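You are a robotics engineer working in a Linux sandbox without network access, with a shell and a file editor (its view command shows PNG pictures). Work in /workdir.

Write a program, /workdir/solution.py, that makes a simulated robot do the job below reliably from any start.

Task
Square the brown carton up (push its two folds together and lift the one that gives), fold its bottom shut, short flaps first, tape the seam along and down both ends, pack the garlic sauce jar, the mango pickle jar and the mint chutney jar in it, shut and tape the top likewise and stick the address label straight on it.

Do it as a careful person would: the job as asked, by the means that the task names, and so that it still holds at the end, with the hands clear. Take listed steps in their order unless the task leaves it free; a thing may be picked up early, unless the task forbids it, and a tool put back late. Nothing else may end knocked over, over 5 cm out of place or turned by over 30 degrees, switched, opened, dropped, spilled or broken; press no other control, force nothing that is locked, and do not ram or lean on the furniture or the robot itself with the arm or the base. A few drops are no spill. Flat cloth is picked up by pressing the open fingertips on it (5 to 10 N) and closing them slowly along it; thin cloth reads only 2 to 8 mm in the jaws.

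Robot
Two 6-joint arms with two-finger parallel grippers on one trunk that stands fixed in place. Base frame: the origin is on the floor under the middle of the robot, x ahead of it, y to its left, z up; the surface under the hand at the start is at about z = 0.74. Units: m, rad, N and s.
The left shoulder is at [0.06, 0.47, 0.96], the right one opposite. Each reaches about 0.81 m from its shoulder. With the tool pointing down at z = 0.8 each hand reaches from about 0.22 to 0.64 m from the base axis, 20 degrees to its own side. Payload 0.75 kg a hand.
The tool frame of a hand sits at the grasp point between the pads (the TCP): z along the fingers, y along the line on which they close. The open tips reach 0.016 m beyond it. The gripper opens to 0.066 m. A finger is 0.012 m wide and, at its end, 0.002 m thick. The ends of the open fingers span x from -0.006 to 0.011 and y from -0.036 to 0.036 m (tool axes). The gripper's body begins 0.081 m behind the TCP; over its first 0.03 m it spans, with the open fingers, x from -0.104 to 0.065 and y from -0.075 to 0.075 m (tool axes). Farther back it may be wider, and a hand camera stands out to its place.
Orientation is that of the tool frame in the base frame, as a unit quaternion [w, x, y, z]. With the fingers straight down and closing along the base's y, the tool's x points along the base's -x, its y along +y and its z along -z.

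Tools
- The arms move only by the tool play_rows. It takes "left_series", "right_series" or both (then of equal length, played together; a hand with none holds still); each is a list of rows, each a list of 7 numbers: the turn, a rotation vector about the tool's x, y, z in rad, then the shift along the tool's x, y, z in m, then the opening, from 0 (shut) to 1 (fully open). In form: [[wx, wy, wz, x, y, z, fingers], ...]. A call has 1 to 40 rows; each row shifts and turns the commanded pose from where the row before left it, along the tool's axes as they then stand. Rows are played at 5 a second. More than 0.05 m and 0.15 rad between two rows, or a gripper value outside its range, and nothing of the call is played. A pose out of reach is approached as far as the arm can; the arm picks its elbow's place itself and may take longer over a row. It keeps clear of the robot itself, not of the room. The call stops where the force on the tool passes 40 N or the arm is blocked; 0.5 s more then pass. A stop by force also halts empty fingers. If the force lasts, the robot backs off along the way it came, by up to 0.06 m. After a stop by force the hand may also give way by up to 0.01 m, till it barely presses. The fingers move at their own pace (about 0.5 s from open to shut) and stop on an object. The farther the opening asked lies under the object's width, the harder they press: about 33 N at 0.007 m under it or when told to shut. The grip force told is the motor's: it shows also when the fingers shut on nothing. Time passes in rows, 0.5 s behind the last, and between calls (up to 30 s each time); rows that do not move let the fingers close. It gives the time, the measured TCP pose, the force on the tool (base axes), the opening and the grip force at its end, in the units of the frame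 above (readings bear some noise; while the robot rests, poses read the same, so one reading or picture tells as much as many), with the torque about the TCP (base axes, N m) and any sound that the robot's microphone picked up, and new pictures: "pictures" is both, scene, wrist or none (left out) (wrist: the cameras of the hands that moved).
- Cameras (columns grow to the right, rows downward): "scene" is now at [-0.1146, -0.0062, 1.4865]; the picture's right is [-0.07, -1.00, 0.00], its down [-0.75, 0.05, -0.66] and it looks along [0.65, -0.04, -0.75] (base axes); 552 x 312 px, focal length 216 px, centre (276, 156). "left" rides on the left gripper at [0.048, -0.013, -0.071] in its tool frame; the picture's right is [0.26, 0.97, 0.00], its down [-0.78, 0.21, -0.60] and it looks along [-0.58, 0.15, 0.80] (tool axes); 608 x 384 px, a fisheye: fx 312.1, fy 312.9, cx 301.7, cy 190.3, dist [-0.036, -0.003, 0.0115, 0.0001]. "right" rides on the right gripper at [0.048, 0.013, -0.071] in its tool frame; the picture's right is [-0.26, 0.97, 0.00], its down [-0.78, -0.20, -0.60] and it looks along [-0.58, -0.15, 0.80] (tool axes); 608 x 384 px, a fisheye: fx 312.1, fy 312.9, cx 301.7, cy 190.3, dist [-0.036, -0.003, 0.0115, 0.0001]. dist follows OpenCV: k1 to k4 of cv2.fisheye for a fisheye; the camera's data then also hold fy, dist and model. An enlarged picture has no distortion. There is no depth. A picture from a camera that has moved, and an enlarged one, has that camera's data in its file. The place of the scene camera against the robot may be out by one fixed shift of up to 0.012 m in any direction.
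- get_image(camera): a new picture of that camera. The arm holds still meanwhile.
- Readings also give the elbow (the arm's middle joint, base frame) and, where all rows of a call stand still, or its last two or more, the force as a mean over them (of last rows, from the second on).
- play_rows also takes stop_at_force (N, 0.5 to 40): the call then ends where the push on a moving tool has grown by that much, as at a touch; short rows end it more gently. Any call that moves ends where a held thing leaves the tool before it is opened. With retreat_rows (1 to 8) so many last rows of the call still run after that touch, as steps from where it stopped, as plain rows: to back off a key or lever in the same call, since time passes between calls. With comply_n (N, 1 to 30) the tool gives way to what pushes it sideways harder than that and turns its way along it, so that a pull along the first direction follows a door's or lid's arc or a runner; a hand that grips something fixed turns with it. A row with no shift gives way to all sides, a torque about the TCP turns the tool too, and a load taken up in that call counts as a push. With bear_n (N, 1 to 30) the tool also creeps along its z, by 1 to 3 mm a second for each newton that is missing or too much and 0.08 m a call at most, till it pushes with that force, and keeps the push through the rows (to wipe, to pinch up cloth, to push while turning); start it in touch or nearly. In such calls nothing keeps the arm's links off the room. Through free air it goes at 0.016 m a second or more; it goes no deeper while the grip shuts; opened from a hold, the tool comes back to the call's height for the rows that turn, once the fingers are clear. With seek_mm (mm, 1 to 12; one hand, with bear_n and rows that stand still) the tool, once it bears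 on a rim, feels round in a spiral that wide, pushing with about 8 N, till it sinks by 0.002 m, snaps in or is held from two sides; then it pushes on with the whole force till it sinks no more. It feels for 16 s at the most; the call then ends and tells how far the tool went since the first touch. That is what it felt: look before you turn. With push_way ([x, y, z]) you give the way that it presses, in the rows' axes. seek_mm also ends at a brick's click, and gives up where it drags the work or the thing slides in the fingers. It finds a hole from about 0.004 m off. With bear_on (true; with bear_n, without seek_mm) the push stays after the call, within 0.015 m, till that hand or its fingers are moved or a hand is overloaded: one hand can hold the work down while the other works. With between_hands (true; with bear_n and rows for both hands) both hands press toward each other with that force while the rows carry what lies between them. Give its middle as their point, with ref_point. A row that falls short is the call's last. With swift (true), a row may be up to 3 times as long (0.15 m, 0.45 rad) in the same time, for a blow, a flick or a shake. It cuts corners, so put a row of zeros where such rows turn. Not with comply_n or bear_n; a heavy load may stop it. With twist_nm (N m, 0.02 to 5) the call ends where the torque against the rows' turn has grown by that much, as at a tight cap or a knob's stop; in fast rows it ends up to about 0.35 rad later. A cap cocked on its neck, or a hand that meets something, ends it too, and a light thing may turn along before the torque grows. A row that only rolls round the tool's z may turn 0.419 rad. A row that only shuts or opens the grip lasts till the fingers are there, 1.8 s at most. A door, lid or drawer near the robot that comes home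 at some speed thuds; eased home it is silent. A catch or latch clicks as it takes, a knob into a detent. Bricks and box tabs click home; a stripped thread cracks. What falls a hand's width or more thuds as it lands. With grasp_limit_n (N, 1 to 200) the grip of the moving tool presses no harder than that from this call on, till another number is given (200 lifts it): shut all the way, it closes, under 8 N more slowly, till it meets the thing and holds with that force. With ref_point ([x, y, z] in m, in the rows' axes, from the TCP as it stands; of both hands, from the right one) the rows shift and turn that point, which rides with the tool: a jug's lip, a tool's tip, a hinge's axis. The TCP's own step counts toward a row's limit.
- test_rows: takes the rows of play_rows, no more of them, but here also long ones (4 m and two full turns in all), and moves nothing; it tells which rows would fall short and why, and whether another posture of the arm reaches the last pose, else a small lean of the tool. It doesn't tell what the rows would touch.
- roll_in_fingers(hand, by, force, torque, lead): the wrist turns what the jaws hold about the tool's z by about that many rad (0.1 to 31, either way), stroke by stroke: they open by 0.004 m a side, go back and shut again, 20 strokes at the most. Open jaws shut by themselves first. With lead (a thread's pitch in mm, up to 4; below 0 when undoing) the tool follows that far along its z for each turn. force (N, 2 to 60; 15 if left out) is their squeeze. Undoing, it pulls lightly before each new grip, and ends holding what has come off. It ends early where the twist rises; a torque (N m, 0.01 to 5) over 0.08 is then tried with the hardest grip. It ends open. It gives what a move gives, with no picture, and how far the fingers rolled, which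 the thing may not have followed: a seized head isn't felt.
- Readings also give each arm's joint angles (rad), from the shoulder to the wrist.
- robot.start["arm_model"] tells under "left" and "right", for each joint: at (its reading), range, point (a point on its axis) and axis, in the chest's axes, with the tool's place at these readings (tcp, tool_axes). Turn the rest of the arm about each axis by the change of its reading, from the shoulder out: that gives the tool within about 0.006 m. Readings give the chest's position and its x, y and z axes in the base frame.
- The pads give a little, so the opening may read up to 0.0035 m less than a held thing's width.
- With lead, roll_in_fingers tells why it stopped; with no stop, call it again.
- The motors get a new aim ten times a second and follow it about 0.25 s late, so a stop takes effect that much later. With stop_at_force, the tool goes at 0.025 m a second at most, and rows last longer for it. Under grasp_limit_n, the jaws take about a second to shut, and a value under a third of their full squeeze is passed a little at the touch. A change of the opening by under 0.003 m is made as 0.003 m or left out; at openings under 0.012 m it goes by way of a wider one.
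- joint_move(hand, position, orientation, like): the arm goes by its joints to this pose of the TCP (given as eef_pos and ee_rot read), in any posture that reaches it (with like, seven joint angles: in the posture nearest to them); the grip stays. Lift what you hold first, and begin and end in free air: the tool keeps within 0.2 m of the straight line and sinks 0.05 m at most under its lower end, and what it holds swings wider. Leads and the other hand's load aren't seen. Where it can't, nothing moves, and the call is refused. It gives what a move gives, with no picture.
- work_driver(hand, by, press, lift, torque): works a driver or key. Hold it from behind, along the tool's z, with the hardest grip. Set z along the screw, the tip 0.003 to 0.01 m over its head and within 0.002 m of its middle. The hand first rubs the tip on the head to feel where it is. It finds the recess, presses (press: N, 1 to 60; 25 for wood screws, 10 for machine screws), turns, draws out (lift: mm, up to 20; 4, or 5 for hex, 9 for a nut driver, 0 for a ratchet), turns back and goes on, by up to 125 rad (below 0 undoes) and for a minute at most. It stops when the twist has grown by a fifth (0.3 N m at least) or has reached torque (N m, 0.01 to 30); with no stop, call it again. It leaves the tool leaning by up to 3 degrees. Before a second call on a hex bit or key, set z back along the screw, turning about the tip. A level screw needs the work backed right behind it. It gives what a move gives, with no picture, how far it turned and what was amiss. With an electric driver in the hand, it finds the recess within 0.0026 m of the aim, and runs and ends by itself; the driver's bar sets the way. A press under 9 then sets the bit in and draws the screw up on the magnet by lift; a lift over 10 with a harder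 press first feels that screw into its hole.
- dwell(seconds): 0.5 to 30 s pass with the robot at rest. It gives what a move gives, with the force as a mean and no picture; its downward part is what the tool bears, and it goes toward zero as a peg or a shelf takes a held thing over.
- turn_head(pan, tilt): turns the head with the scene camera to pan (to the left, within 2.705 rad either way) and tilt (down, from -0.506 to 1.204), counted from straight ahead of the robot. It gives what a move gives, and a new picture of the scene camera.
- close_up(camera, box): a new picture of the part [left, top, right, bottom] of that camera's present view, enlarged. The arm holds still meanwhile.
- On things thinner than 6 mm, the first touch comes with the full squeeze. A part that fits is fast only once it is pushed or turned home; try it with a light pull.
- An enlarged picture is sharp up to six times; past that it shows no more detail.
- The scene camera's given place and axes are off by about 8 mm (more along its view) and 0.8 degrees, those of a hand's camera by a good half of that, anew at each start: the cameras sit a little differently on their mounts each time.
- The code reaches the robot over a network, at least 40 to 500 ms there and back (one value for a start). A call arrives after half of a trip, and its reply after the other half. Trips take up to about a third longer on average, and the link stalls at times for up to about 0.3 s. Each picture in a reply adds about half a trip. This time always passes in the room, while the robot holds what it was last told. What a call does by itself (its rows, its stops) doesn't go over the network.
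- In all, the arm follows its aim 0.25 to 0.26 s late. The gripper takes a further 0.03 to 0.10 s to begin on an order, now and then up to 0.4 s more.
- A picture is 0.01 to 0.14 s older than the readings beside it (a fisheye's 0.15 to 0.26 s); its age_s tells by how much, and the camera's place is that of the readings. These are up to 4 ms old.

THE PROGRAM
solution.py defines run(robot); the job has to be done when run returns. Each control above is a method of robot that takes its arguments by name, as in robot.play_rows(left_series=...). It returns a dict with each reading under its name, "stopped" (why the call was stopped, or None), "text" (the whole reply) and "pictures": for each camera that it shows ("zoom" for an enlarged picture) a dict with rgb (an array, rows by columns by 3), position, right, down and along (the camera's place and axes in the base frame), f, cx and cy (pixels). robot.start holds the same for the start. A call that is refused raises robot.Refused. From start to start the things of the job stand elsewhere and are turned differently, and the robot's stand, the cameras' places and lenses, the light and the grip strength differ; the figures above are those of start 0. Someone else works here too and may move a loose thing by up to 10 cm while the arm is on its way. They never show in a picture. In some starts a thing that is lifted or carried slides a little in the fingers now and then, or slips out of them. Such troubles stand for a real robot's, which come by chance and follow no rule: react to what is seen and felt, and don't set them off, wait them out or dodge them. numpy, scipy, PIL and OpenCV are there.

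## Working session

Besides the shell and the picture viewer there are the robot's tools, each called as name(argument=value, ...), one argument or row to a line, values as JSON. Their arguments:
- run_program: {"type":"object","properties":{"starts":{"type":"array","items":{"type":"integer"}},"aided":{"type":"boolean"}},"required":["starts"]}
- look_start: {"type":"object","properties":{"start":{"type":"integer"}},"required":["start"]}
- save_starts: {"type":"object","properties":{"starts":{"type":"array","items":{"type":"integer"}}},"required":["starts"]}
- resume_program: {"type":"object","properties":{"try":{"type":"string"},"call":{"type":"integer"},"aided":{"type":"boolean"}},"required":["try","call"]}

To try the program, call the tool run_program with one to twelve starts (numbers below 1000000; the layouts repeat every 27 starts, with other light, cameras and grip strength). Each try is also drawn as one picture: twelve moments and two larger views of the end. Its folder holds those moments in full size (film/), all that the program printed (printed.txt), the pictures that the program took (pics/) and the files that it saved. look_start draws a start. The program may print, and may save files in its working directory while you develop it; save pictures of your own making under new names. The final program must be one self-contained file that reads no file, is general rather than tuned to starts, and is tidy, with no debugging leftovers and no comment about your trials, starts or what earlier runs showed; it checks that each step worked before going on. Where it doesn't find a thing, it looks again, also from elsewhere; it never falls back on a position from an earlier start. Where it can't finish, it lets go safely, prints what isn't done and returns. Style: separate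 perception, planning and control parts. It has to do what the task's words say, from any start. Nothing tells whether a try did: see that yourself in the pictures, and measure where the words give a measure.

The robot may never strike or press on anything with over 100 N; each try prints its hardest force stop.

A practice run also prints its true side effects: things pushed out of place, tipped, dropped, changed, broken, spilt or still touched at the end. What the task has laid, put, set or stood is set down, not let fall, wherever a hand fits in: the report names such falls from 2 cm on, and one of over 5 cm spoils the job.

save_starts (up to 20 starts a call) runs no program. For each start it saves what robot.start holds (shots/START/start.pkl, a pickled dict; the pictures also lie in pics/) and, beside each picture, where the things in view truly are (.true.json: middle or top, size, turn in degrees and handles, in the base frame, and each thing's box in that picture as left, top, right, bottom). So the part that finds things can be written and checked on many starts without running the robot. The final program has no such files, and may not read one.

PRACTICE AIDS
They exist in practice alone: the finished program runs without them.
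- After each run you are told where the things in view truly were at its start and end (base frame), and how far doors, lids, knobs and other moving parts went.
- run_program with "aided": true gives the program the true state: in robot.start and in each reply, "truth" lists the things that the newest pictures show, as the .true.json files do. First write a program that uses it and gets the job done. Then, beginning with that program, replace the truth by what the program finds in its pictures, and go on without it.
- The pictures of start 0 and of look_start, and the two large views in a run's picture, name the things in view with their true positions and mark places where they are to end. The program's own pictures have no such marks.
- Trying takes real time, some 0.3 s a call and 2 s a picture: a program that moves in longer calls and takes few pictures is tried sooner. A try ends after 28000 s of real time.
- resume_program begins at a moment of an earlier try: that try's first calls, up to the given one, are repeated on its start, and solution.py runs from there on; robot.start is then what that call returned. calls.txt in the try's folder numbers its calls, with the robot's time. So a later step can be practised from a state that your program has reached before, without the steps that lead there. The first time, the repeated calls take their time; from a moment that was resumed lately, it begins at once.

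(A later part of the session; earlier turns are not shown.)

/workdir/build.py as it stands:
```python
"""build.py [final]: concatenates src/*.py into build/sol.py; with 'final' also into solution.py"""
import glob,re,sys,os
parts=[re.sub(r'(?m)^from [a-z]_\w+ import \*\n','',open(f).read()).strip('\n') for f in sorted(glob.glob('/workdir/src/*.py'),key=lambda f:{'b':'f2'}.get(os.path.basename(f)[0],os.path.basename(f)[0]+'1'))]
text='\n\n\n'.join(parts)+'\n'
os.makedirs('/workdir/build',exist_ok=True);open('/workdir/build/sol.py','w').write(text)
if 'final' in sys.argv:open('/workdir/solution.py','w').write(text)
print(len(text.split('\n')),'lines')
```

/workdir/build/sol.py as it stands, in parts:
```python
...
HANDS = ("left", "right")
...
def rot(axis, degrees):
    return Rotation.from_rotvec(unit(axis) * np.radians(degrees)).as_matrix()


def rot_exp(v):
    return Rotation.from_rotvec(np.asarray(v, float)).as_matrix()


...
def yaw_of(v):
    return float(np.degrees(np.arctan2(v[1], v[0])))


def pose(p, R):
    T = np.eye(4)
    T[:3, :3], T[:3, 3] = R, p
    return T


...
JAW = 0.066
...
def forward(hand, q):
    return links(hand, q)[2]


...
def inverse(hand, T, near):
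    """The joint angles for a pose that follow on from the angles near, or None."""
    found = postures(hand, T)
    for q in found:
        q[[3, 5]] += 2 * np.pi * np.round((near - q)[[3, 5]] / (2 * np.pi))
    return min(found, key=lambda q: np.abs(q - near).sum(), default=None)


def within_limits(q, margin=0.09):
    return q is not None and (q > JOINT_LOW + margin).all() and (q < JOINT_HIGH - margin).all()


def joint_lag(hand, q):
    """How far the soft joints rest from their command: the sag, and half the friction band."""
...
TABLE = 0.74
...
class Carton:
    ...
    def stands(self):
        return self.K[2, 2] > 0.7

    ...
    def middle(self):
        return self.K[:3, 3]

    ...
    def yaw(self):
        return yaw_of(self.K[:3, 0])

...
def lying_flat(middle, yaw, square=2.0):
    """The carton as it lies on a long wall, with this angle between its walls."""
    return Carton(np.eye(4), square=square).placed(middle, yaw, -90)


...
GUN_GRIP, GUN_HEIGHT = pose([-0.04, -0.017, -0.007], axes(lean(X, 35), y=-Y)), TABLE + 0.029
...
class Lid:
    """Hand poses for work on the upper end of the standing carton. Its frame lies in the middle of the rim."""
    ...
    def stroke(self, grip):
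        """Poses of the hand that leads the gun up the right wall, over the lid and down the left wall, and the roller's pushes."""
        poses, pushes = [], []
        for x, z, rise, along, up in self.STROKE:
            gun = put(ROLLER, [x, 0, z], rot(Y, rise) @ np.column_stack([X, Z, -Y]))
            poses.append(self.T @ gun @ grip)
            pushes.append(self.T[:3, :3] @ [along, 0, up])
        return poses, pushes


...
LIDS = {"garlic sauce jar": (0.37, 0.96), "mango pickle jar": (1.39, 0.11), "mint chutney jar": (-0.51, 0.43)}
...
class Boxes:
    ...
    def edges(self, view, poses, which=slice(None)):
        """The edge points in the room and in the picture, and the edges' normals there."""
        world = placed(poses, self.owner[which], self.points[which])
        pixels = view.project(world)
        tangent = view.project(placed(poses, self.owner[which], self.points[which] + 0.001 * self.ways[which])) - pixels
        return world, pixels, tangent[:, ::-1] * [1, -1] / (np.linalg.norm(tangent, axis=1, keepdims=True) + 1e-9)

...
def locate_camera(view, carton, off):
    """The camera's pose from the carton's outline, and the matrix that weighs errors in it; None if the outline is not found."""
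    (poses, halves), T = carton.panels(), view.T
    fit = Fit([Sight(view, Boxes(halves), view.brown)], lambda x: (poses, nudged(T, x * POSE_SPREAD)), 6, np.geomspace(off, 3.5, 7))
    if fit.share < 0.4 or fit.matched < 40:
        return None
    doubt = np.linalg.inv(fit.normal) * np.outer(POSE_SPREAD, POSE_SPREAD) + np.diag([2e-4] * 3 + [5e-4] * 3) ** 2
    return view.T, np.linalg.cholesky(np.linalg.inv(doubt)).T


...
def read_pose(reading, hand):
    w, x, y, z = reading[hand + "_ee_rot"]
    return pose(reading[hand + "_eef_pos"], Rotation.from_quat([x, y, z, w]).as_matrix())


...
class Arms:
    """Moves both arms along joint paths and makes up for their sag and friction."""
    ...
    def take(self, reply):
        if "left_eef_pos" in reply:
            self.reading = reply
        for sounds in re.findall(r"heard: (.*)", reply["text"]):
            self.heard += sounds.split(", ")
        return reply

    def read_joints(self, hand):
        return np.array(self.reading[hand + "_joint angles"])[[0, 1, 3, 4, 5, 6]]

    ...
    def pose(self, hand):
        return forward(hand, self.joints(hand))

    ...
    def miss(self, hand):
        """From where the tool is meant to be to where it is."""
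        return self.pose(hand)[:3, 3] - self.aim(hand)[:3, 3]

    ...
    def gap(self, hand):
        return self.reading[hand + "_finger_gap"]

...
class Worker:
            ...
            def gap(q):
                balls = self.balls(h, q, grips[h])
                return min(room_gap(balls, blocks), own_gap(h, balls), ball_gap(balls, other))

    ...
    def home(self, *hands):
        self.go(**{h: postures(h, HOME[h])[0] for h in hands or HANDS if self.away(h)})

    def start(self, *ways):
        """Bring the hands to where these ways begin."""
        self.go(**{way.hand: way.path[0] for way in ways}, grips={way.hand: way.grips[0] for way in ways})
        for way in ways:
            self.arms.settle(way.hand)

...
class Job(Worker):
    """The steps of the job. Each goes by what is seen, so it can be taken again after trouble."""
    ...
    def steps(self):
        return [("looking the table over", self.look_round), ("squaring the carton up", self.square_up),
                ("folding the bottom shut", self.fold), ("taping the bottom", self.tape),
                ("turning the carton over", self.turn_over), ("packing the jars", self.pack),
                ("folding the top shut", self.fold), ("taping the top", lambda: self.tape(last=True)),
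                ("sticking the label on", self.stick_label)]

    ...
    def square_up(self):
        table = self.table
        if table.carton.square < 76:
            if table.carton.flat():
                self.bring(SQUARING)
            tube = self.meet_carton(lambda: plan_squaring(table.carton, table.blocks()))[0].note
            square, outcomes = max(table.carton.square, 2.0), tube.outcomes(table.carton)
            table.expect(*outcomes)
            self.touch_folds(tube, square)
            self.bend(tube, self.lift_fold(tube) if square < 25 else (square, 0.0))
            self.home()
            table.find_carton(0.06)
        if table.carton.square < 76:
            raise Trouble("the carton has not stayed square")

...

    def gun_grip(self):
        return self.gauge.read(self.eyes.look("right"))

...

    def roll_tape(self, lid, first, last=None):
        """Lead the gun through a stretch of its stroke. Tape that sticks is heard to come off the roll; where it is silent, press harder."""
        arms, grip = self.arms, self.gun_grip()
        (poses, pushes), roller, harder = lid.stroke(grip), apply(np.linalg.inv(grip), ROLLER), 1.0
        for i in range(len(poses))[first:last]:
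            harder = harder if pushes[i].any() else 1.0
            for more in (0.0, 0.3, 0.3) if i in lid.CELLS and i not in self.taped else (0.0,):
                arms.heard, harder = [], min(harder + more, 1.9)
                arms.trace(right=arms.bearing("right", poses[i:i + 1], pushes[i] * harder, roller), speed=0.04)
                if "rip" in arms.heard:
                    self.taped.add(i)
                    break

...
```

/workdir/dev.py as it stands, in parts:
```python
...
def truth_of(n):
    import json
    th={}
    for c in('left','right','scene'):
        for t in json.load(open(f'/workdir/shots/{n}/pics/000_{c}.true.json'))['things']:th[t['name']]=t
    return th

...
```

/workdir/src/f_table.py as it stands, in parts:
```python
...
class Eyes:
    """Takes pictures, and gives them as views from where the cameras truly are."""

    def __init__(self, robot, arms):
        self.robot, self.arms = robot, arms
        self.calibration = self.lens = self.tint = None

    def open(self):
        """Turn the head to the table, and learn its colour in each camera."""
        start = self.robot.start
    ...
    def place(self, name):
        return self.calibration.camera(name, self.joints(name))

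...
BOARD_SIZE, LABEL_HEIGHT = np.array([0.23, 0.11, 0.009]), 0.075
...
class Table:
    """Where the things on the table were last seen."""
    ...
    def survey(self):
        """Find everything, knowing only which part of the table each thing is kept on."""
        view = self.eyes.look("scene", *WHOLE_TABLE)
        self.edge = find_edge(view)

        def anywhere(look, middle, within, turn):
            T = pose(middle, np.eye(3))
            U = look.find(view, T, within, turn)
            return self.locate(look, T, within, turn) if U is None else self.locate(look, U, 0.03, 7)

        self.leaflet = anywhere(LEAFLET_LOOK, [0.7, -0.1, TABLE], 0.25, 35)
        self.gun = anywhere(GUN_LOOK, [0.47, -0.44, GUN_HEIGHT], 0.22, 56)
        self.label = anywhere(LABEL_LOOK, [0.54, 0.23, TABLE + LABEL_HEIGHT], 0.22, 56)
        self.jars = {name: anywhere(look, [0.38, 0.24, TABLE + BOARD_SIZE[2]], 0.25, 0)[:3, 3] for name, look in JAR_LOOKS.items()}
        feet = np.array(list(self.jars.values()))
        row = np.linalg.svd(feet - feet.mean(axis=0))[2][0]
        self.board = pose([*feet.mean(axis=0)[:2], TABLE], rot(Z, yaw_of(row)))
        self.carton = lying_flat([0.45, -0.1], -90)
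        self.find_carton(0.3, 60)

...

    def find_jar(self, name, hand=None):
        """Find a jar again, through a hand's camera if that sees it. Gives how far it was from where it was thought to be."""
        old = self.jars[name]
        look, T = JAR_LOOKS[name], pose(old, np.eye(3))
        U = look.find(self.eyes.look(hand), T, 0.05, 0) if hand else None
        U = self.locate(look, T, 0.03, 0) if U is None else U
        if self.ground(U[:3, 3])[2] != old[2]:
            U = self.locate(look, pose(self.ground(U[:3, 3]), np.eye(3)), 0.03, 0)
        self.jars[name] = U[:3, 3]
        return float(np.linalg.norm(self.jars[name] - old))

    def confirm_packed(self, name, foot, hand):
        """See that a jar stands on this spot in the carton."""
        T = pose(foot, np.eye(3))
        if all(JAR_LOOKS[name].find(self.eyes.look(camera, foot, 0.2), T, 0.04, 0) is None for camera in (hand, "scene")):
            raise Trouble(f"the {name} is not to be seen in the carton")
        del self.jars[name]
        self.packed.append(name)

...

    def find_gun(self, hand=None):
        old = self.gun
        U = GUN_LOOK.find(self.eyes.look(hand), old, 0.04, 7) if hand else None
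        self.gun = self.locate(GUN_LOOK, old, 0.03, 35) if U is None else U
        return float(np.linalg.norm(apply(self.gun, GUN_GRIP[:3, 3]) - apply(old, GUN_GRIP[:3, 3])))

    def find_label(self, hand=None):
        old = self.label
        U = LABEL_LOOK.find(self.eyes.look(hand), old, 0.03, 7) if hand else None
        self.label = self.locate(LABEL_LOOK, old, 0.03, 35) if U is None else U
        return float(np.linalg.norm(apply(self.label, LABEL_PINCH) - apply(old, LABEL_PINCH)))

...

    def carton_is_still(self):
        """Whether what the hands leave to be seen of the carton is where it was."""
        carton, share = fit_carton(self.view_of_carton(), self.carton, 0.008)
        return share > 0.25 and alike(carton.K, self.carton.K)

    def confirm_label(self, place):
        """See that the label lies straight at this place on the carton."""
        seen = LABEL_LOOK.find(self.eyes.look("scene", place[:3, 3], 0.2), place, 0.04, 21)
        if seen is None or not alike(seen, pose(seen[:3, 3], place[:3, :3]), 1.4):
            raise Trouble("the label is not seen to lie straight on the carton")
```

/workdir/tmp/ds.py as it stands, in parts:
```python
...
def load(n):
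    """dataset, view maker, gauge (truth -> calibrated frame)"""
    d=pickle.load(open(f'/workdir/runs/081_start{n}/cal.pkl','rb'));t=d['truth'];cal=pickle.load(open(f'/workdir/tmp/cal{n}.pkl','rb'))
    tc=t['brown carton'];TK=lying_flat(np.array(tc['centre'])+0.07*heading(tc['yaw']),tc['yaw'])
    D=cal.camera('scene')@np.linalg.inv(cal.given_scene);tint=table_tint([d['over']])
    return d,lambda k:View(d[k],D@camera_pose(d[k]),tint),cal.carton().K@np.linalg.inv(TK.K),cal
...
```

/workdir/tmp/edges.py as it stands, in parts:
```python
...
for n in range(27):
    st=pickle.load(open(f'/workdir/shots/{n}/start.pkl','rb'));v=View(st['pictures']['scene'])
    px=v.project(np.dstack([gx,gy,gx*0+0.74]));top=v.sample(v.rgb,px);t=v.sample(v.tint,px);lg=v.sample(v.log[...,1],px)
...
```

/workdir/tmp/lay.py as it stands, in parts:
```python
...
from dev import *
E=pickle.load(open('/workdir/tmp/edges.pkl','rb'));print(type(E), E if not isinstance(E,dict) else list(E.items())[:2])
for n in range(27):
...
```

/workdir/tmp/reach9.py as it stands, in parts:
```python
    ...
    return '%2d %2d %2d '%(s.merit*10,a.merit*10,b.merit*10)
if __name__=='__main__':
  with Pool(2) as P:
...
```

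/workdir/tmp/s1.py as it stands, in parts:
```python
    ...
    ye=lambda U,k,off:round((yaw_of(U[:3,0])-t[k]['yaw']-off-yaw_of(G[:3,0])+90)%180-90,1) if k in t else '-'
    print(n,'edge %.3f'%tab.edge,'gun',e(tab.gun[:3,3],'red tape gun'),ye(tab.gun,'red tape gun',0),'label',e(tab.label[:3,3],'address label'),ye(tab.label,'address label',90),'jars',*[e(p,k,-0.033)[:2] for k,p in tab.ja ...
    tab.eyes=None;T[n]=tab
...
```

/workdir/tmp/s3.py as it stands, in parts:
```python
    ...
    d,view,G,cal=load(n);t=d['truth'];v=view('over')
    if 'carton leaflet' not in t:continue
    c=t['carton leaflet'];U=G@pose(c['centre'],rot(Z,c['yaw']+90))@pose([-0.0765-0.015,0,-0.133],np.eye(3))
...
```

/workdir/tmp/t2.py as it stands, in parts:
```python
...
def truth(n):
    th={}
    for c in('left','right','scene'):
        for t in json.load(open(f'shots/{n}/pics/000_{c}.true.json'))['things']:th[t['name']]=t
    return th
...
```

```bash
cd /workdir; df -h . | tail -1; ls shots | tr '\n' ' '; ls runs/081_start102 runs/081_start102/pics | head -30; head -5 runs/081_start102/calls.txt; python3 - <<'E'
import json
for t in json.load(open('/workdir/shots/5/pics/000_scene.true.json'))['things']:print({k:v for k,v in t.items() if k!='box'})
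E
cat tmp/p1.py | head -30
```

```text
/dev/vda        252G  2.3G   79G   3% /
0 1 10 11 12 13 14 15 16 17 18 19 2 20 21 22 23 24 25 26 3 4 5 6 7 8 9 runs/081_start102:
cal.pkl
calls.txt
film
film.png
pics
printed.txt
solution.py

runs/081_start102/pics:
000_left.json
000_left.png
000_right.json
000_right.png
000_scene.json
000_scene.png
005_scene.json
005_scene.png
006_zoom.json
006_zoom.png
007_zoom.json
007_zoom.png
008_zoom.json
008_zoom.png
009_zoom.json
009_zoom.png
010_zoom.json
010_zoom.png
011_zoom.json
011_zoom.png
1 0.9 s joint_move
2 1.8 s joint_move
3 5.2 s play_rows
4 6.5 s turn_head
5 6.8 s close_up
{'name': 'brown carton', 'centre': [0.456, -0.092, 0.742], 'size': [0.21, 0.101, 0.004], 'yaw': -88.0, 'tilt': 0, 'foot_top_z': [0.74, 0.743]}
{'name': 'garlic sauce jar', 'centre': [0.414, 0.3, 0.782], 'size': [0.048, 0.048, 0.066], 'yaw': -101.0, 'tilt': 0, 'foot_top_z': [0.749, 0.815]}
{'name': 'brown carton inside', 'top': [0.411, -0.093, 0.813], 'size': [0.198, 0.128], 'yaw': -88.0}
{'name': 'mango pickle jar', 'centre': [0.398, 0.222, 0.782], 'size': [0.048, 0.048, 0.066], 'yaw': -101.0, 'tilt': 0, 'foot_top_z': [0.749, 0.815]}
{'name': 'mint chutney jar', 'centre': [0.382, 0.143, 0.782], 'size': [0.048, 0.048, 0.066], 'yaw': -101.0, 'tilt': 0, 'foot_top_z': [0.749, 0.815]}
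{'name': 'address label', 'centre': [0.523, 0.158, 0.815], 'size': [0.062, 0.1, 0.0], 'yaw': -84.0, 'tilt': 0, 'foot_top_z': [0.814, 0.816]}
{'name': 'brown carton left bottom flap', 'centre': [0.372, -0.059, 0.748], 'handles': [[0.346, -0.082, 0.749]], 'moves': 'turns', 'axis': [0.03, -1.0, 0.03], 'pivot': [0.408, -0.058, 0.748], 'now': 0.0, 'shut_open': [90.0, 0.0]}
{'name': 'brown carton front bottom flap', 'centre': [0.37, -0.094, 0.742], 'handles': [[0.341, -0.061, 0.742]], 'moves': 'turns', 'axis': [-0.03, 1.0, 0.0], 'pivot': [0.405, -0.093, 0.742], 'now': 0.0, 'shut_open': [90.0, 0.0]}
{'name': 'brown carton left wall', 'centre': [0.455, -0.057, 0.748], 'moves': 'turns', 'axis': [-1.0, -0.03, 0.0], 'pivot': [0.457, -0.127, 0.749], 'now': 2.0, 'shut_open': [90.0, 0.0]}
{'name': 'brown carton back bottom flap', 'centre': [0.374, -0.234, 0.751], 'handles': [[0.347, -0.269, 0.751]], 'moves': 'turns', 'axis': [0.03, -1.0, 0.0], 'pivot': [0.409, -0.233, 0.751], 'now': 0.0, 'shut_open': [90.0, 0.0]}
{'name': 'brown carton left top flap', 'centre': [0.537, -0.054, 0.748], 'handles': [[0.564, -0.053, 0.748]], 'moves': 'turns', 'axis': [-0.03, 1.0, -0.03], 'pivot': [0.502, -0.055, 0.748], 'now': 0.0, 'shut_open': [90.0, 0.0]}
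{'name': 'brown carton front top flap', 'centre': [0.542, -0.089, 0.742], 'handles': [[0.569, -0.088, 0.742]], 'moves': 'turns', 'axis': [0.03, -1.0, 0.0], 'pivot': [0.506, -0.09, 0.742], 'now': 0.0, 'shut_open': [90.0, 0.0]}
{'name': 'brown carton back wall', 'centre': [0.46, -0.232, 0.751], 'moves': 'turns', 'axis': [-1.0, -0.03, 0.0], 'pivot': [0.463, -0.336, 0.749], 'now': 178.0, 'shut_open': [90.0, 0.0]}
{'name': 'brown carton back top flap', 'centre': [0.546, -0.229, 0.751], 'handles': [[0.574, -0.228, 0.751]], 'moves': 'turns', 'axis': [-0.03, 1.0, 0.0], 'pivot': [0.511, -0.23, 0.751], 'now': 0.0, 'shut_open': [90.0, 0.0]}
{'name': 'preserves board', 'centre': [0.398, 0.222, 0.744], 'size': [0.23, 0.11, 0.009], 'yaw': -101.0, 'tilt': 0, 'foot_top_z': [0.74, 0.749]}
{'name': 'label feeder', 'centre': [0.556, 0.162, 0.777], 'size': [0.12, 0.118, 0.075], 'yaw': -84.0, 'tilt': 0, 'foot_top_z': [0.74, 0.815]}
from ds import *
from f_table import *
import time
T=pickle.load(open('tabs.pkl','rb'))
def desc(c):return '(%.3f %.3f %.0f)'%(*c.middle()[:2],c.yaw())
for n in map(int,sys.argv[1:]):
    tab=T[n];tab.packed=set();B=tab.blocks();c=tab.carton;t0=time.time();print(n,desc(c),'room %.3f'%c.room(B),'edge %.3f'%tab.edge,'merit %.2f'%SQUARING.merit(c,B))
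    for name,st,prep in(('square',SQUARING,None),('fold',FOLDING,lambda c:lying_flat(c.middle()+0.015*c.K[:3,0],c.yaw(),86))):
        t0=time.time()
        if prep:c=prep(c)
        try:
            g=st.place(c,B,tab.edge);w=plan_move(c,g,B)[1][0];c=g if c.stands() or c.flat() else g.turned_over();print('    ',name,desc(c),'room %.3f'%c.room(B),w.hand,w.note,'%.2f'%w.merit,['%.2f'%merit_of(lambda:p(c,B)) for p in st.plans],'%.1fs'%(time.time()-t0))
        except Trouble as e:print('    ',name,e,'%.1fs'%(time.time()-t0));break
```

```bash
cd /workdir; cat > wrap.py <<'E'
"""Development wrapper round build/sol.py: logs, saves states (st/CALL.pkl), resumes (cfg.json), records replies for replay."""
import sys,json,pickle,time,os,traceback,functools
sys.path.insert(0,os.environ.get('SOL','/workdir/build'))
import sol
from sol import *
np.set_printoptions(precision=4,suppress=True,linewidth=190)
class G:robot=None;job=None;step=0;depth=0;out=None;save=True
def log(*a):
    r=G.robot;line='%4d %5.0f '%(r.n,r.t)+'  '*G.depth+' '.join(map(str,a))
    if G.out is None:G.out=open('log.txt','a')
    G.out.write(line+'\n');G.out.flush()
class Proxy:
    def __init__(s,robot,n=0):
        s.r=robot;s.start=robot.start;s.Refused=robot.Refused;s.n=n;s.t=0;s.truth={};s.now=[];s.note(robot.start);s.rec=None
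        if G.save:s.rec=open('replies.pkl','wb');s.record('start',{},robot.start)
    def record(s,name,kw,r):
        if s.rec:pickle.dump((s.n,name,kw,r if isinstance(r,str) else {**r,'pictures':{k:{a:b for a,b in v.items() if a!='rgb'} for k,v in (r.get('pictures') or {}).items()}}),s.rec);s.rec.flush()
    def note(s,r):
        s.t=r.get('time_s',s.t)
        if r.get('truth'):s.now=r['truth'];s.truth.update({t['name']:t for t in s.now})
    def __getattr__(s,name):
        def call(**kw):
            s.n+=1
            try:r=getattr(s.r,name)(**kw)
            except s.Refused as e:log('REFUSED',name,str(e)[:200]);s.record(name,kw,str(e));raise
            s.note(r);s.record(name,kw,r)
            if r.get('stopped'):log('STOPPED',r['stopped'][:200])
            h=[x for x in re.findall(r'heard: (.*)',r.get('text','')) if x!='rip']
            if h:log('heard',*h)
            return r
        return call
class Pk(pickle.Pickler):
    def persistent_id(s,o):
        if isinstance(o,Proxy):return 'robot'
        if isinstance(o,np.ndarray) and o.size>50000:return ('a',o.shape)
class Un(pickle.Unpickler):
    def persistent_load(s,p):return G.robot if p=='robot' else np.zeros(p[1],np.uint8)
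def save():
    if G.save:
        os.makedirs('st',exist_ok=True)
        with open('st/%d.pkl'%G.robot.n,'wb') as f:Pk(f).dump((G.job,G.step,G.robot.n,G.robot.truth))
def true_carton(truth):
    L={t['name'][13:]:t for t in truth if t['name'].startswith('brown carton') and 'inside' not in t['name']}
    sq=[t['now'] if n!='back wall' else 180-t['now'] for n,t in L.items() if n in('left wall','right wall','back wall')]
    if not sq:return None
    th=np.radians(sq[0]);e=np.array([np.cos(th),-np.sin(th),0])*0.07
    mid={'':np.array([0,0.0018,0])-e,'front':np.array([0,0.0018,0])-e,'back':e-[0,0.0018,0],'left':np.array([-0.1068,0,0]),'right':np.array([0.1068,0,0])}
    M=[];P=[]
    for n,t in L.items():
        w=n.split()
        if not w or w[1]=='wall':M.append(mid[w[0] if w else '']);P.append(t['centre'])
        else:M.append(mid[w[0]]+Z*0.0505*(1 if w[1]=='top' else -1));P.append(t['pivot'])
    M=np.array(M);P=np.array(P);U,S,V=np.linalg.svd((P-P.mean(0)).T@(M-M.mean(0)));R=U@np.diag([1,1,np.linalg.det(U@V)])@V
    return pose(P.mean(0)-R@M.mean(0),R),sq[0],{''.join(w[0] for w in n.split()[:2]):round(t['now']) for n,t in L.items() if 'flap' in n and abs(t['now'])>1}
def mm(v):return '('+' '.join('%.0f'%(x*1e3) for x in v)+')'
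def desc(c):return '%s y%.1f sq%.0f %s up%s lo%s'%(mm(c.middle()),c.yaw(),c.square,'stands' if c.stands() else 'lies',[int(round(a)) for a in c.upper],[int(round(a)) for a in c.lower])
def truth_line():
    t=true_carton(G.robot.now)
    return '' if t is None else '| TRUE %s y%.1f z%s sq%.0f %s'%(mm(t[0][:3,3]),yaw_of(t[0][:3,0]),t[0][:3,2].round(2),t[1],' '.join('%s%d'%kv for kv in sorted(t[2].items())))
def thing(name):
    t=[t for t in G.robot.now if t['name']==name]
    return '| TRUE %s y%.1f tilt%g'%(mm(t[0]['centre']),t[0]['yaw'],t[0]['tilt']) if t else ''
def short(a):
    if isinstance(a,Way):return '%s:%s:%.2f'%(a.hand[0],re.sub(r'np\.\w+|\s','',str(a.note))[:40] if not isinstance(a.note,(np.ndarray,Tube)) else '',a.merit)
    if isinstance(a,Carton):return desc(a)
    if isinstance(a,Station):return [k for k,v in vars(sol).items() if v is a][0]
    if isinstance(a,np.ndarray):return mm(a[:3,3]) if a.shape==(4,4) else mm(a) if a.shape==(3,) else '.'
    if isinstance(a,(list,tuple)):return '['+' '.join(short(x) for x in a[:4])+']'
    if isinstance(a,(float,np.floating)):return '%.4g'%a
    return str(a) if isinstance(a,(str,int,bool,np.bool_,type(None))) else '.'
def watch(cls,name,after=None,enter=False,saves=False):
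    if not hasattr(cls,name):return
    f=getattr(cls,name)
    @functools.wraps(f)
    def g(s,*a,**k):
        if enter:log('>',name,*map(short,a));G.depth+=1
        t0=time.process_time()
        try:r=f(s,*a,**k)
        finally:G.depth-=enter
        dt=time.process_time()-t0
        if after:
            x=after(s,r,*a,**k)
            if x is not None:log(name,x,'[%.0fs]'%dt if dt>3 else '')
        if saves:save()
        return r
    setattr(cls,name,g)
for n in 'bring carry fold_shorts hook_longs fold_longs take_jar stand_jar take_gun lay_gun peel_label recover give_up start move_gun_aside withdraw'.split():watch(Job,n,enter=True)
watch(Table,'find_carton',lambda s,r,*a,**k:desc(s.carton)+' '+truth_line(),saves=True)
watch(Table,'carton_is_still',lambda s,r:None if r else 'NO '+truth_line())
watch(Table,'find_jar',lambda s,r,name,hand=None:'%s %s %s moved %.1f %s'%(name,hand,mm(s.jars[name]),r*1e3,thing(name)))
watch(Table,'find_gun',lambda s,r,hand=None:'%s %s y%.1f moved %.1f %s'%(hand,mm(s.gun[:3,3]),yaw_of(s.gun[:3,0]),r*1e3,thing('red tape gun')))
watch(Table,'find_label',lambda s,r,hand=None:'%s %s y%.1f moved %.1f %s'%(hand,mm(s.label[:3,3]),yaw_of(s.label[:3,0]),r*1e3,thing('address label')))
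watch(Table,'confirm_packed',lambda s,r,name,foot,hand:'%s %s %s'%(name,mm(foot),thing(name)))
watch(Table,'confirm_label',lambda s,r,place:'%s y%.1f %s'%(mm(place[:3,3]),yaw_of(place[:3,0]),thing('address label')))
watch(Station,'place',lambda s,r,*a:short(r))
watch(Calibration,'add',lambda s,r,name,*a:None if r else name+' not found')
watch(Job,'look_round',lambda s,r:'zero L%s R%s looks %d'%(*(np.degrees(s.arms.arm[h].zero).round(1) for h in HANDS),len(s.eyes.calibration.looks)))
watch(Job,'touch_folds',lambda s,r,tube,sq:'slack %s'%mm(tube.slack))
watch(Job,'lift_fold',lambda s,r,*a:r)
watch(Job,'gun_grip',lambda s,r:'%s beta %.1f gap %.4f'%(mm(r[:3,3]),np.degrees(np.arctan2(r[0,2],-r[2,2])),s.arms.gap('right')))
watch(Job,'roll_tape',lambda s,r,lid,a,b=None:'%s..%s missing %s'%(a,b,[i for i in Lid.CELLS if a<=i<(b or 99) and i not in s.taped]))
watch(Arms,'grasp',lambda s,r,hand,name,*a,**k:'%s %s gap %.4f miss %s'%(hand,name,s.gap(hand),mm(s.miss(hand))))
watch(Arms,'settle',lambda s,r,hand,*a,**k:None if r else '%s FAILED miss %s'%(hand,mm(s.miss(hand))))
watch(Arms,'insist',lambda s,r,*a,**k:{h:round(v,3) for h,v in r.items()})
class Stop(BaseException):pass
_attempt=Job.attempt
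def attempt(s,name,step,*a,**k):
    i=G.order=getattr(G,'order',-1)+1
    if i<G.step:return True
    if i>=G.until:raise Stop
    G.step=i;log('==',name);save();ok=_attempt(s,name,step,*a,**k);G.times.append('%d:%.0f'%(i,G.robot.t));return ok
Job.attempt=attempt
def _print(*a):log('PRINT',*a);print('[%d]'%G.robot.n,*a)
sol.print=_print
def run(robot,cfg=None):
    cfg=cfg or json.load(open('/workdir/cfg.json'));G.until=cfg.get('until',99);G.times=[];G.robot=Proxy(robot)
    if cfg.get('hook'):exec(open(cfg['hook']).read(),globals())
    try:
        if cfg.get('resume'):
            G.job,G.step,G.robot.n,G.robot.truth=Un(open(cfg['resume'],'rb')).load();G.step=cfg.get('step',G.step)
            if cfg.get('first'):exec(cfg['first'],{**globals(),'job':G.job})
        else:G.job=Job(G.robot)
        G.job.run()
    except Stop:log('stop');G.step=G.until;save()
    except Exception:log('CRASH',traceback.format_exc());print(traceback.format_exc()[-900:])
    print('steps',*G.times,'cpu %.0f'%time.process_time())
E
cat > dry.py <<'E'
"""Kinematic dry run with believed perception: python3 dry.py LAYOUT.."""
import sys,os,json,pickle,time
import wrap
from wrap import *
class Fake:
    class Refused(Exception):pass
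    def __init__(s,n):
        s.start=pickle.load(open(f'/workdir/shots/{n}/start.pkl','rb'));s.t=0
        s.th={t['name']:t for c in('left','right','scene') for t in json.load(open(f'/workdir/shots/{n}/pics/000_{c}.true.json'))['things']}
        s.q={h:np.array(s.start[h+'_joint angles'])[[0,1,3,4,5,6]] for h in HANDS};s.g={h:1 for h in HANDS}
        s.T={h:forward(h,s.q[h]) for h in HANDS};s.m=dict(s.q)
    def reply(s,**k):
        r=dict(time_s=round(s.t,1),stopped=None,text='heard: rip',pictures={})
        for h in HANDS:
            T=forward(h,s.m[h]);x,y,z,w=Rotation.from_matrix(T[:3,:3]).as_quat()
            r.update({h+'_eef_pos':list(T[:3,3]),h+'_ee_rot':[w,x,y,z],h+'_finger_gap':max(s.g[h]*JAW,G.width.get(h,0)),h+'_joint angles':list(np.insert(s.m[h],2,0))})
        r.update(k);return r
    def play_rows(s,left_series=None,right_series=None,**k):
        for h,rows in zip(HANDS,(left_series,right_series)):
            for r in rows or []:
                assert len(rows)<=40 and np.linalg.norm(r[:3])<=0.15 and np.linalg.norm(r[3:6])<=0.05 and 0<=r[6]<=1,r
                s.T[h]=s.T[h]@pose(r[3:6],rot_exp(r[:3]));q=inverse(h,s.T[h],s.q[h])
                if not within_limits(q,0):log('LIMIT',h,q);continue
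                if np.abs(q-s.q[h]).max()>0.7:log('JUMP',h,s.q[h],q)
                s.q[h]=q;s.g[h]=r[6];sag,band=joint_lag(h,q);s.m[h]=np.clip(s.m[h],q+sag-band,q+sag+band)
                if r[6]>0.1:G.width[h]=0
        s.t+=0.2*len(left_series or right_series)+0.9
        return s.reply()
    def joint_move(s,hand,position,orientation,like=None):
        w,x,y,z=orientation;s.T[hand]=pose(position,Rotation.from_quat([x,y,z,w]).as_matrix());s.q[hand]=inverse(hand,s.T[hand],np.array(like)[[0,1,3,4,5,6]]);s.t+=0.9;return s.reply()
    def dwell(s,seconds):s.t+=seconds;return s.reply()
G.width={};G.save=False
def look_round(s):
    s.home();th=G.robot.r.th;t=s.table;P=lambda n,z,dy=0:pose([*th[n]['centre'][:2],z],rot(Z,th[n]['yaw']+dy))
    t.edge=pickle.load(open('/workdir/tmp/edges.pkl','rb'))[G.n] if os.path.exists('/workdir/tmp/edges.pkl') else 0.25
    t.gun=s.gun_place=P('red tape gun',GUN_HEIGHT);t.label=P('address label',TABLE+LABEL_HEIGHT,90);t.board=P('preserves board',TABLE)
    t.leaflet=P('carton leaflet',TABLE,90);t.leaflet=t.leaflet@pose([-0.0765,0,0],np.eye(3))
    t.jars={n:np.array(th[n]['centre'])-0.033*Z for n in LIDS}
    K=true_carton(list(th.values()))[0];t.carton=lying_flat(K[:3,3],yaw_of(K[:3,0]));log(desc(t.carton),t.edge,short(t.leaflet),yaw_of(t.leaflet[:3,0]),yaw_of(t.label[:3,0]))
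    s.eyes.look=lambda *a:None
    class Cal:mount=lambda s,h:None
    s.eyes.calibration=Cal()
Job.look_round=look_round
class Gauge:
    def __init__(s,v,m,g):s.grip=g
    def read(s,v):return s.grip
sol.GripGauge=Gauge
def find_carton(s,*a):s.perhaps=();log('carton',desc(s.carton))
Table.find_carton=find_carton;Table.carton_is_still=lambda s:True
Table.find_jar=Table.find_gun=Table.find_label=lambda *a:0.0
def cp(s,name,foot,hand):del s.jars[name];s.packed.append(name)
Table.confirm_packed=cp;Table.confirm_label=lambda *a:None
_g=Arms.grasp
def grasp(s,hand,name,least,most,*a,**k):G.width[hand]=(least+most)/2;return _g(s,hand,name,least,most,*a,**k)
Arms.grasp=grasp
Job.lift_fold=lambda s,tube:(20,0.048)
if __name__=='__main__':
    for n in map(int,sys.argv[1:]):
        os.makedirs(f'/workdir/tmp/dry{n}',exist_ok=True);os.chdir(f'/workdir/tmp/dry{n}');G.out=open('log.txt','w');G.n=n;G.step=0;G.order=-1;G.depth=0;print('layout',n);run(Fake(n),{'until':99})
E
python3 build.py; python3 -c "
import pickle;print(pickle.load(open('tmp/edges.pkl','rb')))
import json
for t in json.load(open('/workdir/shots/5/pics/000_scene.true.json'))['things']:
    if 'leaflet' in t['name'] or 'gun' in t['name']:print(t)
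" | cut -c1-600; python3 - <<'E'
import sys;sys.path.insert(0,'/workdir/tmp');from ds import *
from f_table import *
T=pickle.load(open('/workdir/tmp/tabs.pkl','rb'))
for n in(102,105):
    t=pickle.load(open(f'/workdir/runs/081_start{n}/cal.pkl','rb'))['truth']['carton leaflet'];print(T[n].leaflet[:3,3],yaw_of(T[n].leaflet[:3,0]),t)
E
```

```text
2546 lines
{0: array([ 0.25980894, -0.00098403]), 1: array([0.27146228, 0.01168816]), 2: array([0.33308632, 0.01026287]), 3: array([ 0.21440684, -0.01569889]), 4: array([0.21154319, 0.00485513]), 5: array([ 0.19655069, -0.00669441]), 6: array([ 0.22540324, -0.01556944]), 7: array([2.10150686e-01, 1.54786624e-04]), 8: array([0.229809  , 0.00238082]), 9: array([ 0.22379385, -0.00949006]), 10: array([ 0.21333121, -0.01031028]), 11: array([0.22479457, 0.00153912]), 12: array([ 0.22416952, -0.01054702]), 13: array([0.28312716, 0.00877766]), 14: array([0.28026199, 0.00175401]), 15: array([ 0.19642174, -0.00853
[ 0.6447 -0.153   0.74  ] -0.05972022733016276 {'name': 'carton leaflet', 'centre': [0.733, -0.148, 0.873], 'size': [0.42, 0.193, 0.265], 'yaw': -90.0, 'tilt': 0, 'foot_top_z': [0.74, 1.005]}
[ 0.6488 -0.1668  0.74  ] -0.15150182596295386 {'name': 'carton leaflet', 'centre': [0.736, -0.156, 0.873], 'size': [0.42, 0.193, 0.265], 'yaw': -89.0, 'tilt': 0, 'foot_top_z': [0.74, 1.005]}
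```

```bash
cd /workdir; sed -i "s/\[G.n\] if os.path/[G.n][0] if os.path/; s/pose(\[-0.0765,0,0\]/pose([-0.088,0,0]/" dry.py; time python3 dry.py 5; cut -c1-170 tmp/dry5/log.txt | head -90
```

```text
layout 5
ild/sol.py", line 2115, in run
    if not self.attempt(name, step):
           ~~~~~~~~~~~~^^^^^^^^^^^^
  File "/workdir/wrap.py", line 111, in attempt
    G.step=i;log('==',name);save();ok=_attempt(s,name,step,*a,**k);G.times.append('%d:%.0f'%(i,G.robot.t));return ok
                                      ~~~~~~~~^^^^^^^^^^^^^^^^^^^^
  File "/workdir/build/sol.py", line 2125, in attempt
    step()
    ~~~~^^
  File "/workdir/dry.py", line 36, in look_round
    t.gun=s.gun_place=P('red tape gun',GUN_HEIGHT);t.label=P('address label',TABLE+LABEL_HEIGHT,90);t.board=P('preserves board',TABLE)
                      ~^^^^^^^^^^^^^^^^^^^^^^^^^^^
  File "/workdir/dry.py", line 34, in <lambda>
    s.home();th=G.robot.r.th;t=s.table;P=lambda n,z,dy=0:pose([*th[n]['centre'][:2],z],rot(Z,th[n]['yaw']+dy))
                                                                ~~^^^
KeyError: 'red tape gun'

steps cpu 1
   2     2 == looking the table over
   3     6 CRASH Traceback (most recent call last):
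  File "/workdir/wrap.py", line 123, in run
    G.job.run()
    ~~~~~~~~~^^
  File "/workdir/build/sol.py", line 2115, in run
    if not self.attempt(name, step):
           ~~~~~~~~~~~~^^^^^^^^^^^^
  File "/workdir/wrap.py", line 111, in attempt
    G.step=i;log('==',name);save();ok=_attempt(s,name,step,*a,**k);G.times.append('%d:%.0f'%(i,G.robot.t));return ok
                                      ~~~~~~~~^^^^^^^^^^^^^^^^^^^^
  File "/workdir/build/sol.py", line 2125, in attempt
    step()
    ~~~~^^
  File "/workdir/dry.py", line 36, in look_round
    t.gun=s.gun_place=P('red tape gun',GUN_HEIGHT);t.label=P('address label',TABLE+LABEL_HEIGHT,90);t.board=P('preserves board',TABLE)
                      ~^^^^^^^^^^^^^^^^^^^^^^^^^^^
  File "/workdir/dry.py", line 34, in <lambda>
    s.home();th=G.robot.r.th;t=s.table;P=lambda n,z,dy=0:pose([*th[n]['centre'][:2],z],rot(Z,th[n]['yaw']+dy))
                                                                ~~^^^
KeyError: 'red tape gun'

real	0m0.699s
user	0m0.830s
sys	0m0.064s
```

```bash
cd /workdir; python3 - <<'E'
s=open('dry.py').read()
s=s.replace("        s.q={h:np.array","""        for k in range(102,113):
            if k%27==n and os.path.exists(f'/workdir/runs/081_start{k}/cal.pkl'):s.th={**pickle.load(open(f'/workdir/runs/081_start{k}/cal.pkl','rb'))['truth'],**s.th}
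        if 'red tape gun' not in s.th:print('no gun');s.th['red tape gun']=dict(centre=[0.477,-0.486,0],yaw=10)
        s.q={h:np.array""",1)
open('dry.py','w').write(s)
s=open('wrap.py').read()
s=s.replace("print(traceback.format_exc()[-900:])","print('CRASH',traceback.format_exc()[-400:])")
open('wrap.py','w').write(s)
E
time python3 dry.py 5; cut -c1-170 tmp/dry5/log.txt | head -90
```

```text
layout 5
no gun
CRASH ook_round
    t.leaflet=P('carton leaflet',TABLE,90);t.leaflet=t.leaflet@pose([-0.088,0,0],np.eye(3))
              ~^^^^^^^^^^^^^^^^^^^^^^^^^^^
  File "/workdir/dry.py", line 37, in <lambda>
    s.home();th=G.robot.r.th;t=s.table;P=lambda n,z,dy=0:pose([*th[n]['centre'][:2],z],rot(Z,th[n]['yaw']+dy))
                                                                ~~^^^
KeyError: 'carton leaflet'

steps cpu 1
   2     2 == looking the table over
   3     6 CRASH Traceback (most recent call last):
  File "/workdir/wrap.py", line 123, in run
    G.job.run()
    ~~~~~~~~~^^
  File "/workdir/build/sol.py", line 2115, in run
    if not self.attempt(name, step):
           ~~~~~~~~~~~~^^^^^^^^^^^^
  File "/workdir/wrap.py", line 111, in attempt
    G.step=i;log('==',name);save();ok=_attempt(s,name,step,*a,**k);G.times.append('%d:%.0f'%(i,G.robot.t));return ok
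                                      ~~~~~~~~^^^^^^^^^^^^^^^^^^^^
  File "/workdir/build/sol.py", line 2125, in attempt
    step()
    ~~~~^^
  File "/workdir/dry.py", line 40, in look_round
    t.leaflet=P('carton leaflet',TABLE,90);t.leaflet=t.leaflet@pose([-0.088,0,0],np.eye(3))
              ~^^^^^^^^^^^^^^^^^^^^^^^^^^^
  File "/workdir/dry.py", line 37, in <lambda>
    s.home();th=G.robot.r.th;t=s.table;P=lambda n,z,dy=0:pose([*th[n]['centre'][:2],z],rot(Z,th[n]['yaw']+dy))
                                                                ~~^^^
KeyError: 'carton leaflet'

real	0m0.663s
user	0m0.805s
sys	0m0.060s
```

```bash
cd /workdir; time python3 dry.py 0; cut -c1-170 tmp/dry0/log.txt | head -90
```

```text
layout 0
[116] Trouble in turning the carton over: there is no room to turn the carton over
[116] Trouble in turning the carton over: there is no room to turn the carton over
[116] Trouble in turning the carton over: there is no room to turn the carton over
[116] Trouble in turning the carton over: there is no room to turn the carton over
[116] Trouble in turning the carton over: there is no room to turn the carton over
[116] Not done: turning the carton over, packing the jars, folding the top shut, taping the top, sticking the label on
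steps 0:6 1:70 2:155 3:303 4:303 cpu 64
   2     2 == looking the table over
   3     6 (468 -134 746) y-68.3 sq2 lies up[0, 0, 0, 0] lo[0, 0, 0, 0] 0.2598089367131323 (716 -147 740) -12.0 -10.999999999999998
   3     6 == squaring the carton up
   3     6 > bring SQUARING
   3     6 > start l::0.44 r::1.00
  13    22 touch_folds slack (-10 0 0) 
  30    70 carton (477 -157 814) y-68.3 sq86 lies up[0, 0, 0, 0] lo[0, 0, 0, 0]
  30    70 == folding the bottom shut
  30    70 > bring FOLDING
  30    70   place [(375 -60 861) y-92.0 sq86 lies up[0, 0, 0, 0] lo[0, 0, 0, 0] 0.2588] 
  30    70   > carry (375 -60 861) y-92.0 sq86 lies up[0, 0, 0, 0] lo[0, 0, 0, 0]
  30    70     > start r:(6,45,1,0.0):0.86
  33    78     grasp right carton gap 0.0036 miss (-0 0 -0) 
  38    91     carton (375 -60 861) y-92.0 sq94 stands up[0, 0, 0, 0] lo[0, 0, 0, 0]
  38    91 > fold_shorts
  38    91   > start l:(-1,15):0.49 r:(-1,15):0.49
  41   114 carton (375 -60 861) y-92.0 sq94 stands up[0, 55, 0, 55] lo[0, 0, 0, 0]
  41   114 > bring FOLDING
  41   114 > hook_longs
  41   114   > start l:(1,33):0.26 r:(1,33):0.26
  49   130   insist {'left': 0.0, 'right': 0.0} 
  51   140 carton (375 -60 861) y-92.0 sq94 stands up[18, 82, 18, 82] lo[0, 0, 0, 0]
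  51   140 > fold_longs
  51   140   > start l:(1,45,15):0.97 r:(1,35,15):0.97
  55   155 carton (375 -60 861) y-92.0 sq94 stands up[45, 88, 45, 88] lo[0, 0, 0, 0]
  55   155 == taping the bottom
  55   155 > bring TAPING
  55   155   place [(395 -115 861) y-39.0 sq94 stands up[45, 88, 45, 88] lo[0, 0, 0, 0] 0.75] 
  55   155   > carry (395 -115 861) y-39.0 sq94 stands up[45, 88, 45, 88] lo[0, 0, 0, 0]
  55   155     > start r:(8,60,1,0.08):0.74
  58   162     grasp right carton gap 0.0036 miss (-0 -0 -0) 
  63   172     carton (395 -115 861) y-39.0 sq94 stands up[45, 88, 45, 88] lo[0, 0, 0, 0]
  63   172 > take_gun
  63   172   > start r:0:0.88
  67   183   grasp right tape gun gap 0.0220 miss (-0 -0 -0) 
  68   185 gun_grip (-40 -17 -7) beta 35.0 gap 0.0220 
  68   185 > start r:None:1.00 l:(-0.06,0,0,40,-1):0.80
  71   196 > start l:(-0.06,0,0,40,-1):0.80
  73   201 gun_grip (-40 -17 -7) beta 35.0 gap 0.0220 
  74   204 roll_tape 1..2 missing [] 
  74   204 gun_grip (-40 -17 -7) beta 35.0 gap 0.0220 
  84   223 roll_tape 2..12 missing [] 
  86   233 gun_grip (-40 -17 -7) beta 35.0 gap 0.0220 
  93   246 roll_tape 12..19 missing [] 
  93   246 > start l:(0.03,0.05,-50,50,1):0.75
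  95   253 gun_grip (-40 -17 -7) beta 35.0 gap 0.0220 
  99   259 roll_tape 19..23 missing [] 
 100   261 gun_grip (-40 -17 -7) beta 35.0 gap 0.0220 
 107   273 roll_tape 23..None missing [] 
 109   280 > lay_gun (477 -486 769)
 109   280   gun_grip (-40 -17 -7) beta 35.0 gap 0.0220 
 116   303 carton (395 -115 861) y-39.0 sq94 stands up[90, 90, 90, 90] lo[0, 0, 0, 0]
 116   303 == turning the carton over
 116   303 PRINT Trouble in turning the carton over: there is no room to turn the carton over
 116   303 > recover
 116   303   carton (395 -115 861) y-39.0 sq94 stands up[90, 90, 90, 90] lo[0, 0, 0, 0]
 116   303 PRINT Trouble in turning the carton over: there is no room to turn the carton over
 116   303 > recover
 116   303   carton (395 -115 861) y-39.0 sq94 stands up[90, 90, 90, 90] lo[0, 0, 0, 0]
 116   303 PRINT Trouble in turning the carton over: there is no room to turn the carton over
 116   303 > recover
 116   303   carton (395 -115 861) y-39.0 sq94 stands up[90, 90, 90, 90] lo[0, 0, 0, 0]
 116   303 PRINT Trouble in turning the carton over: there is no room to turn the carton over
 116   303 > recover
 116   303   carton (395 -115 861) y-39.0 sq94 stands up[90, 90, 90, 90] lo[0, 0, 0, 0]
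 116   303 PRINT Trouble in turning the carton over: there is no room to turn the carton over
 116   303 > give_up
 116   303 PRINT Not done: turning the carton over, packing the jars, folding the top shut, taping the top, sticking the label on
real	1m4.512s
user	1m4.112s
sys	0m0.100s
```

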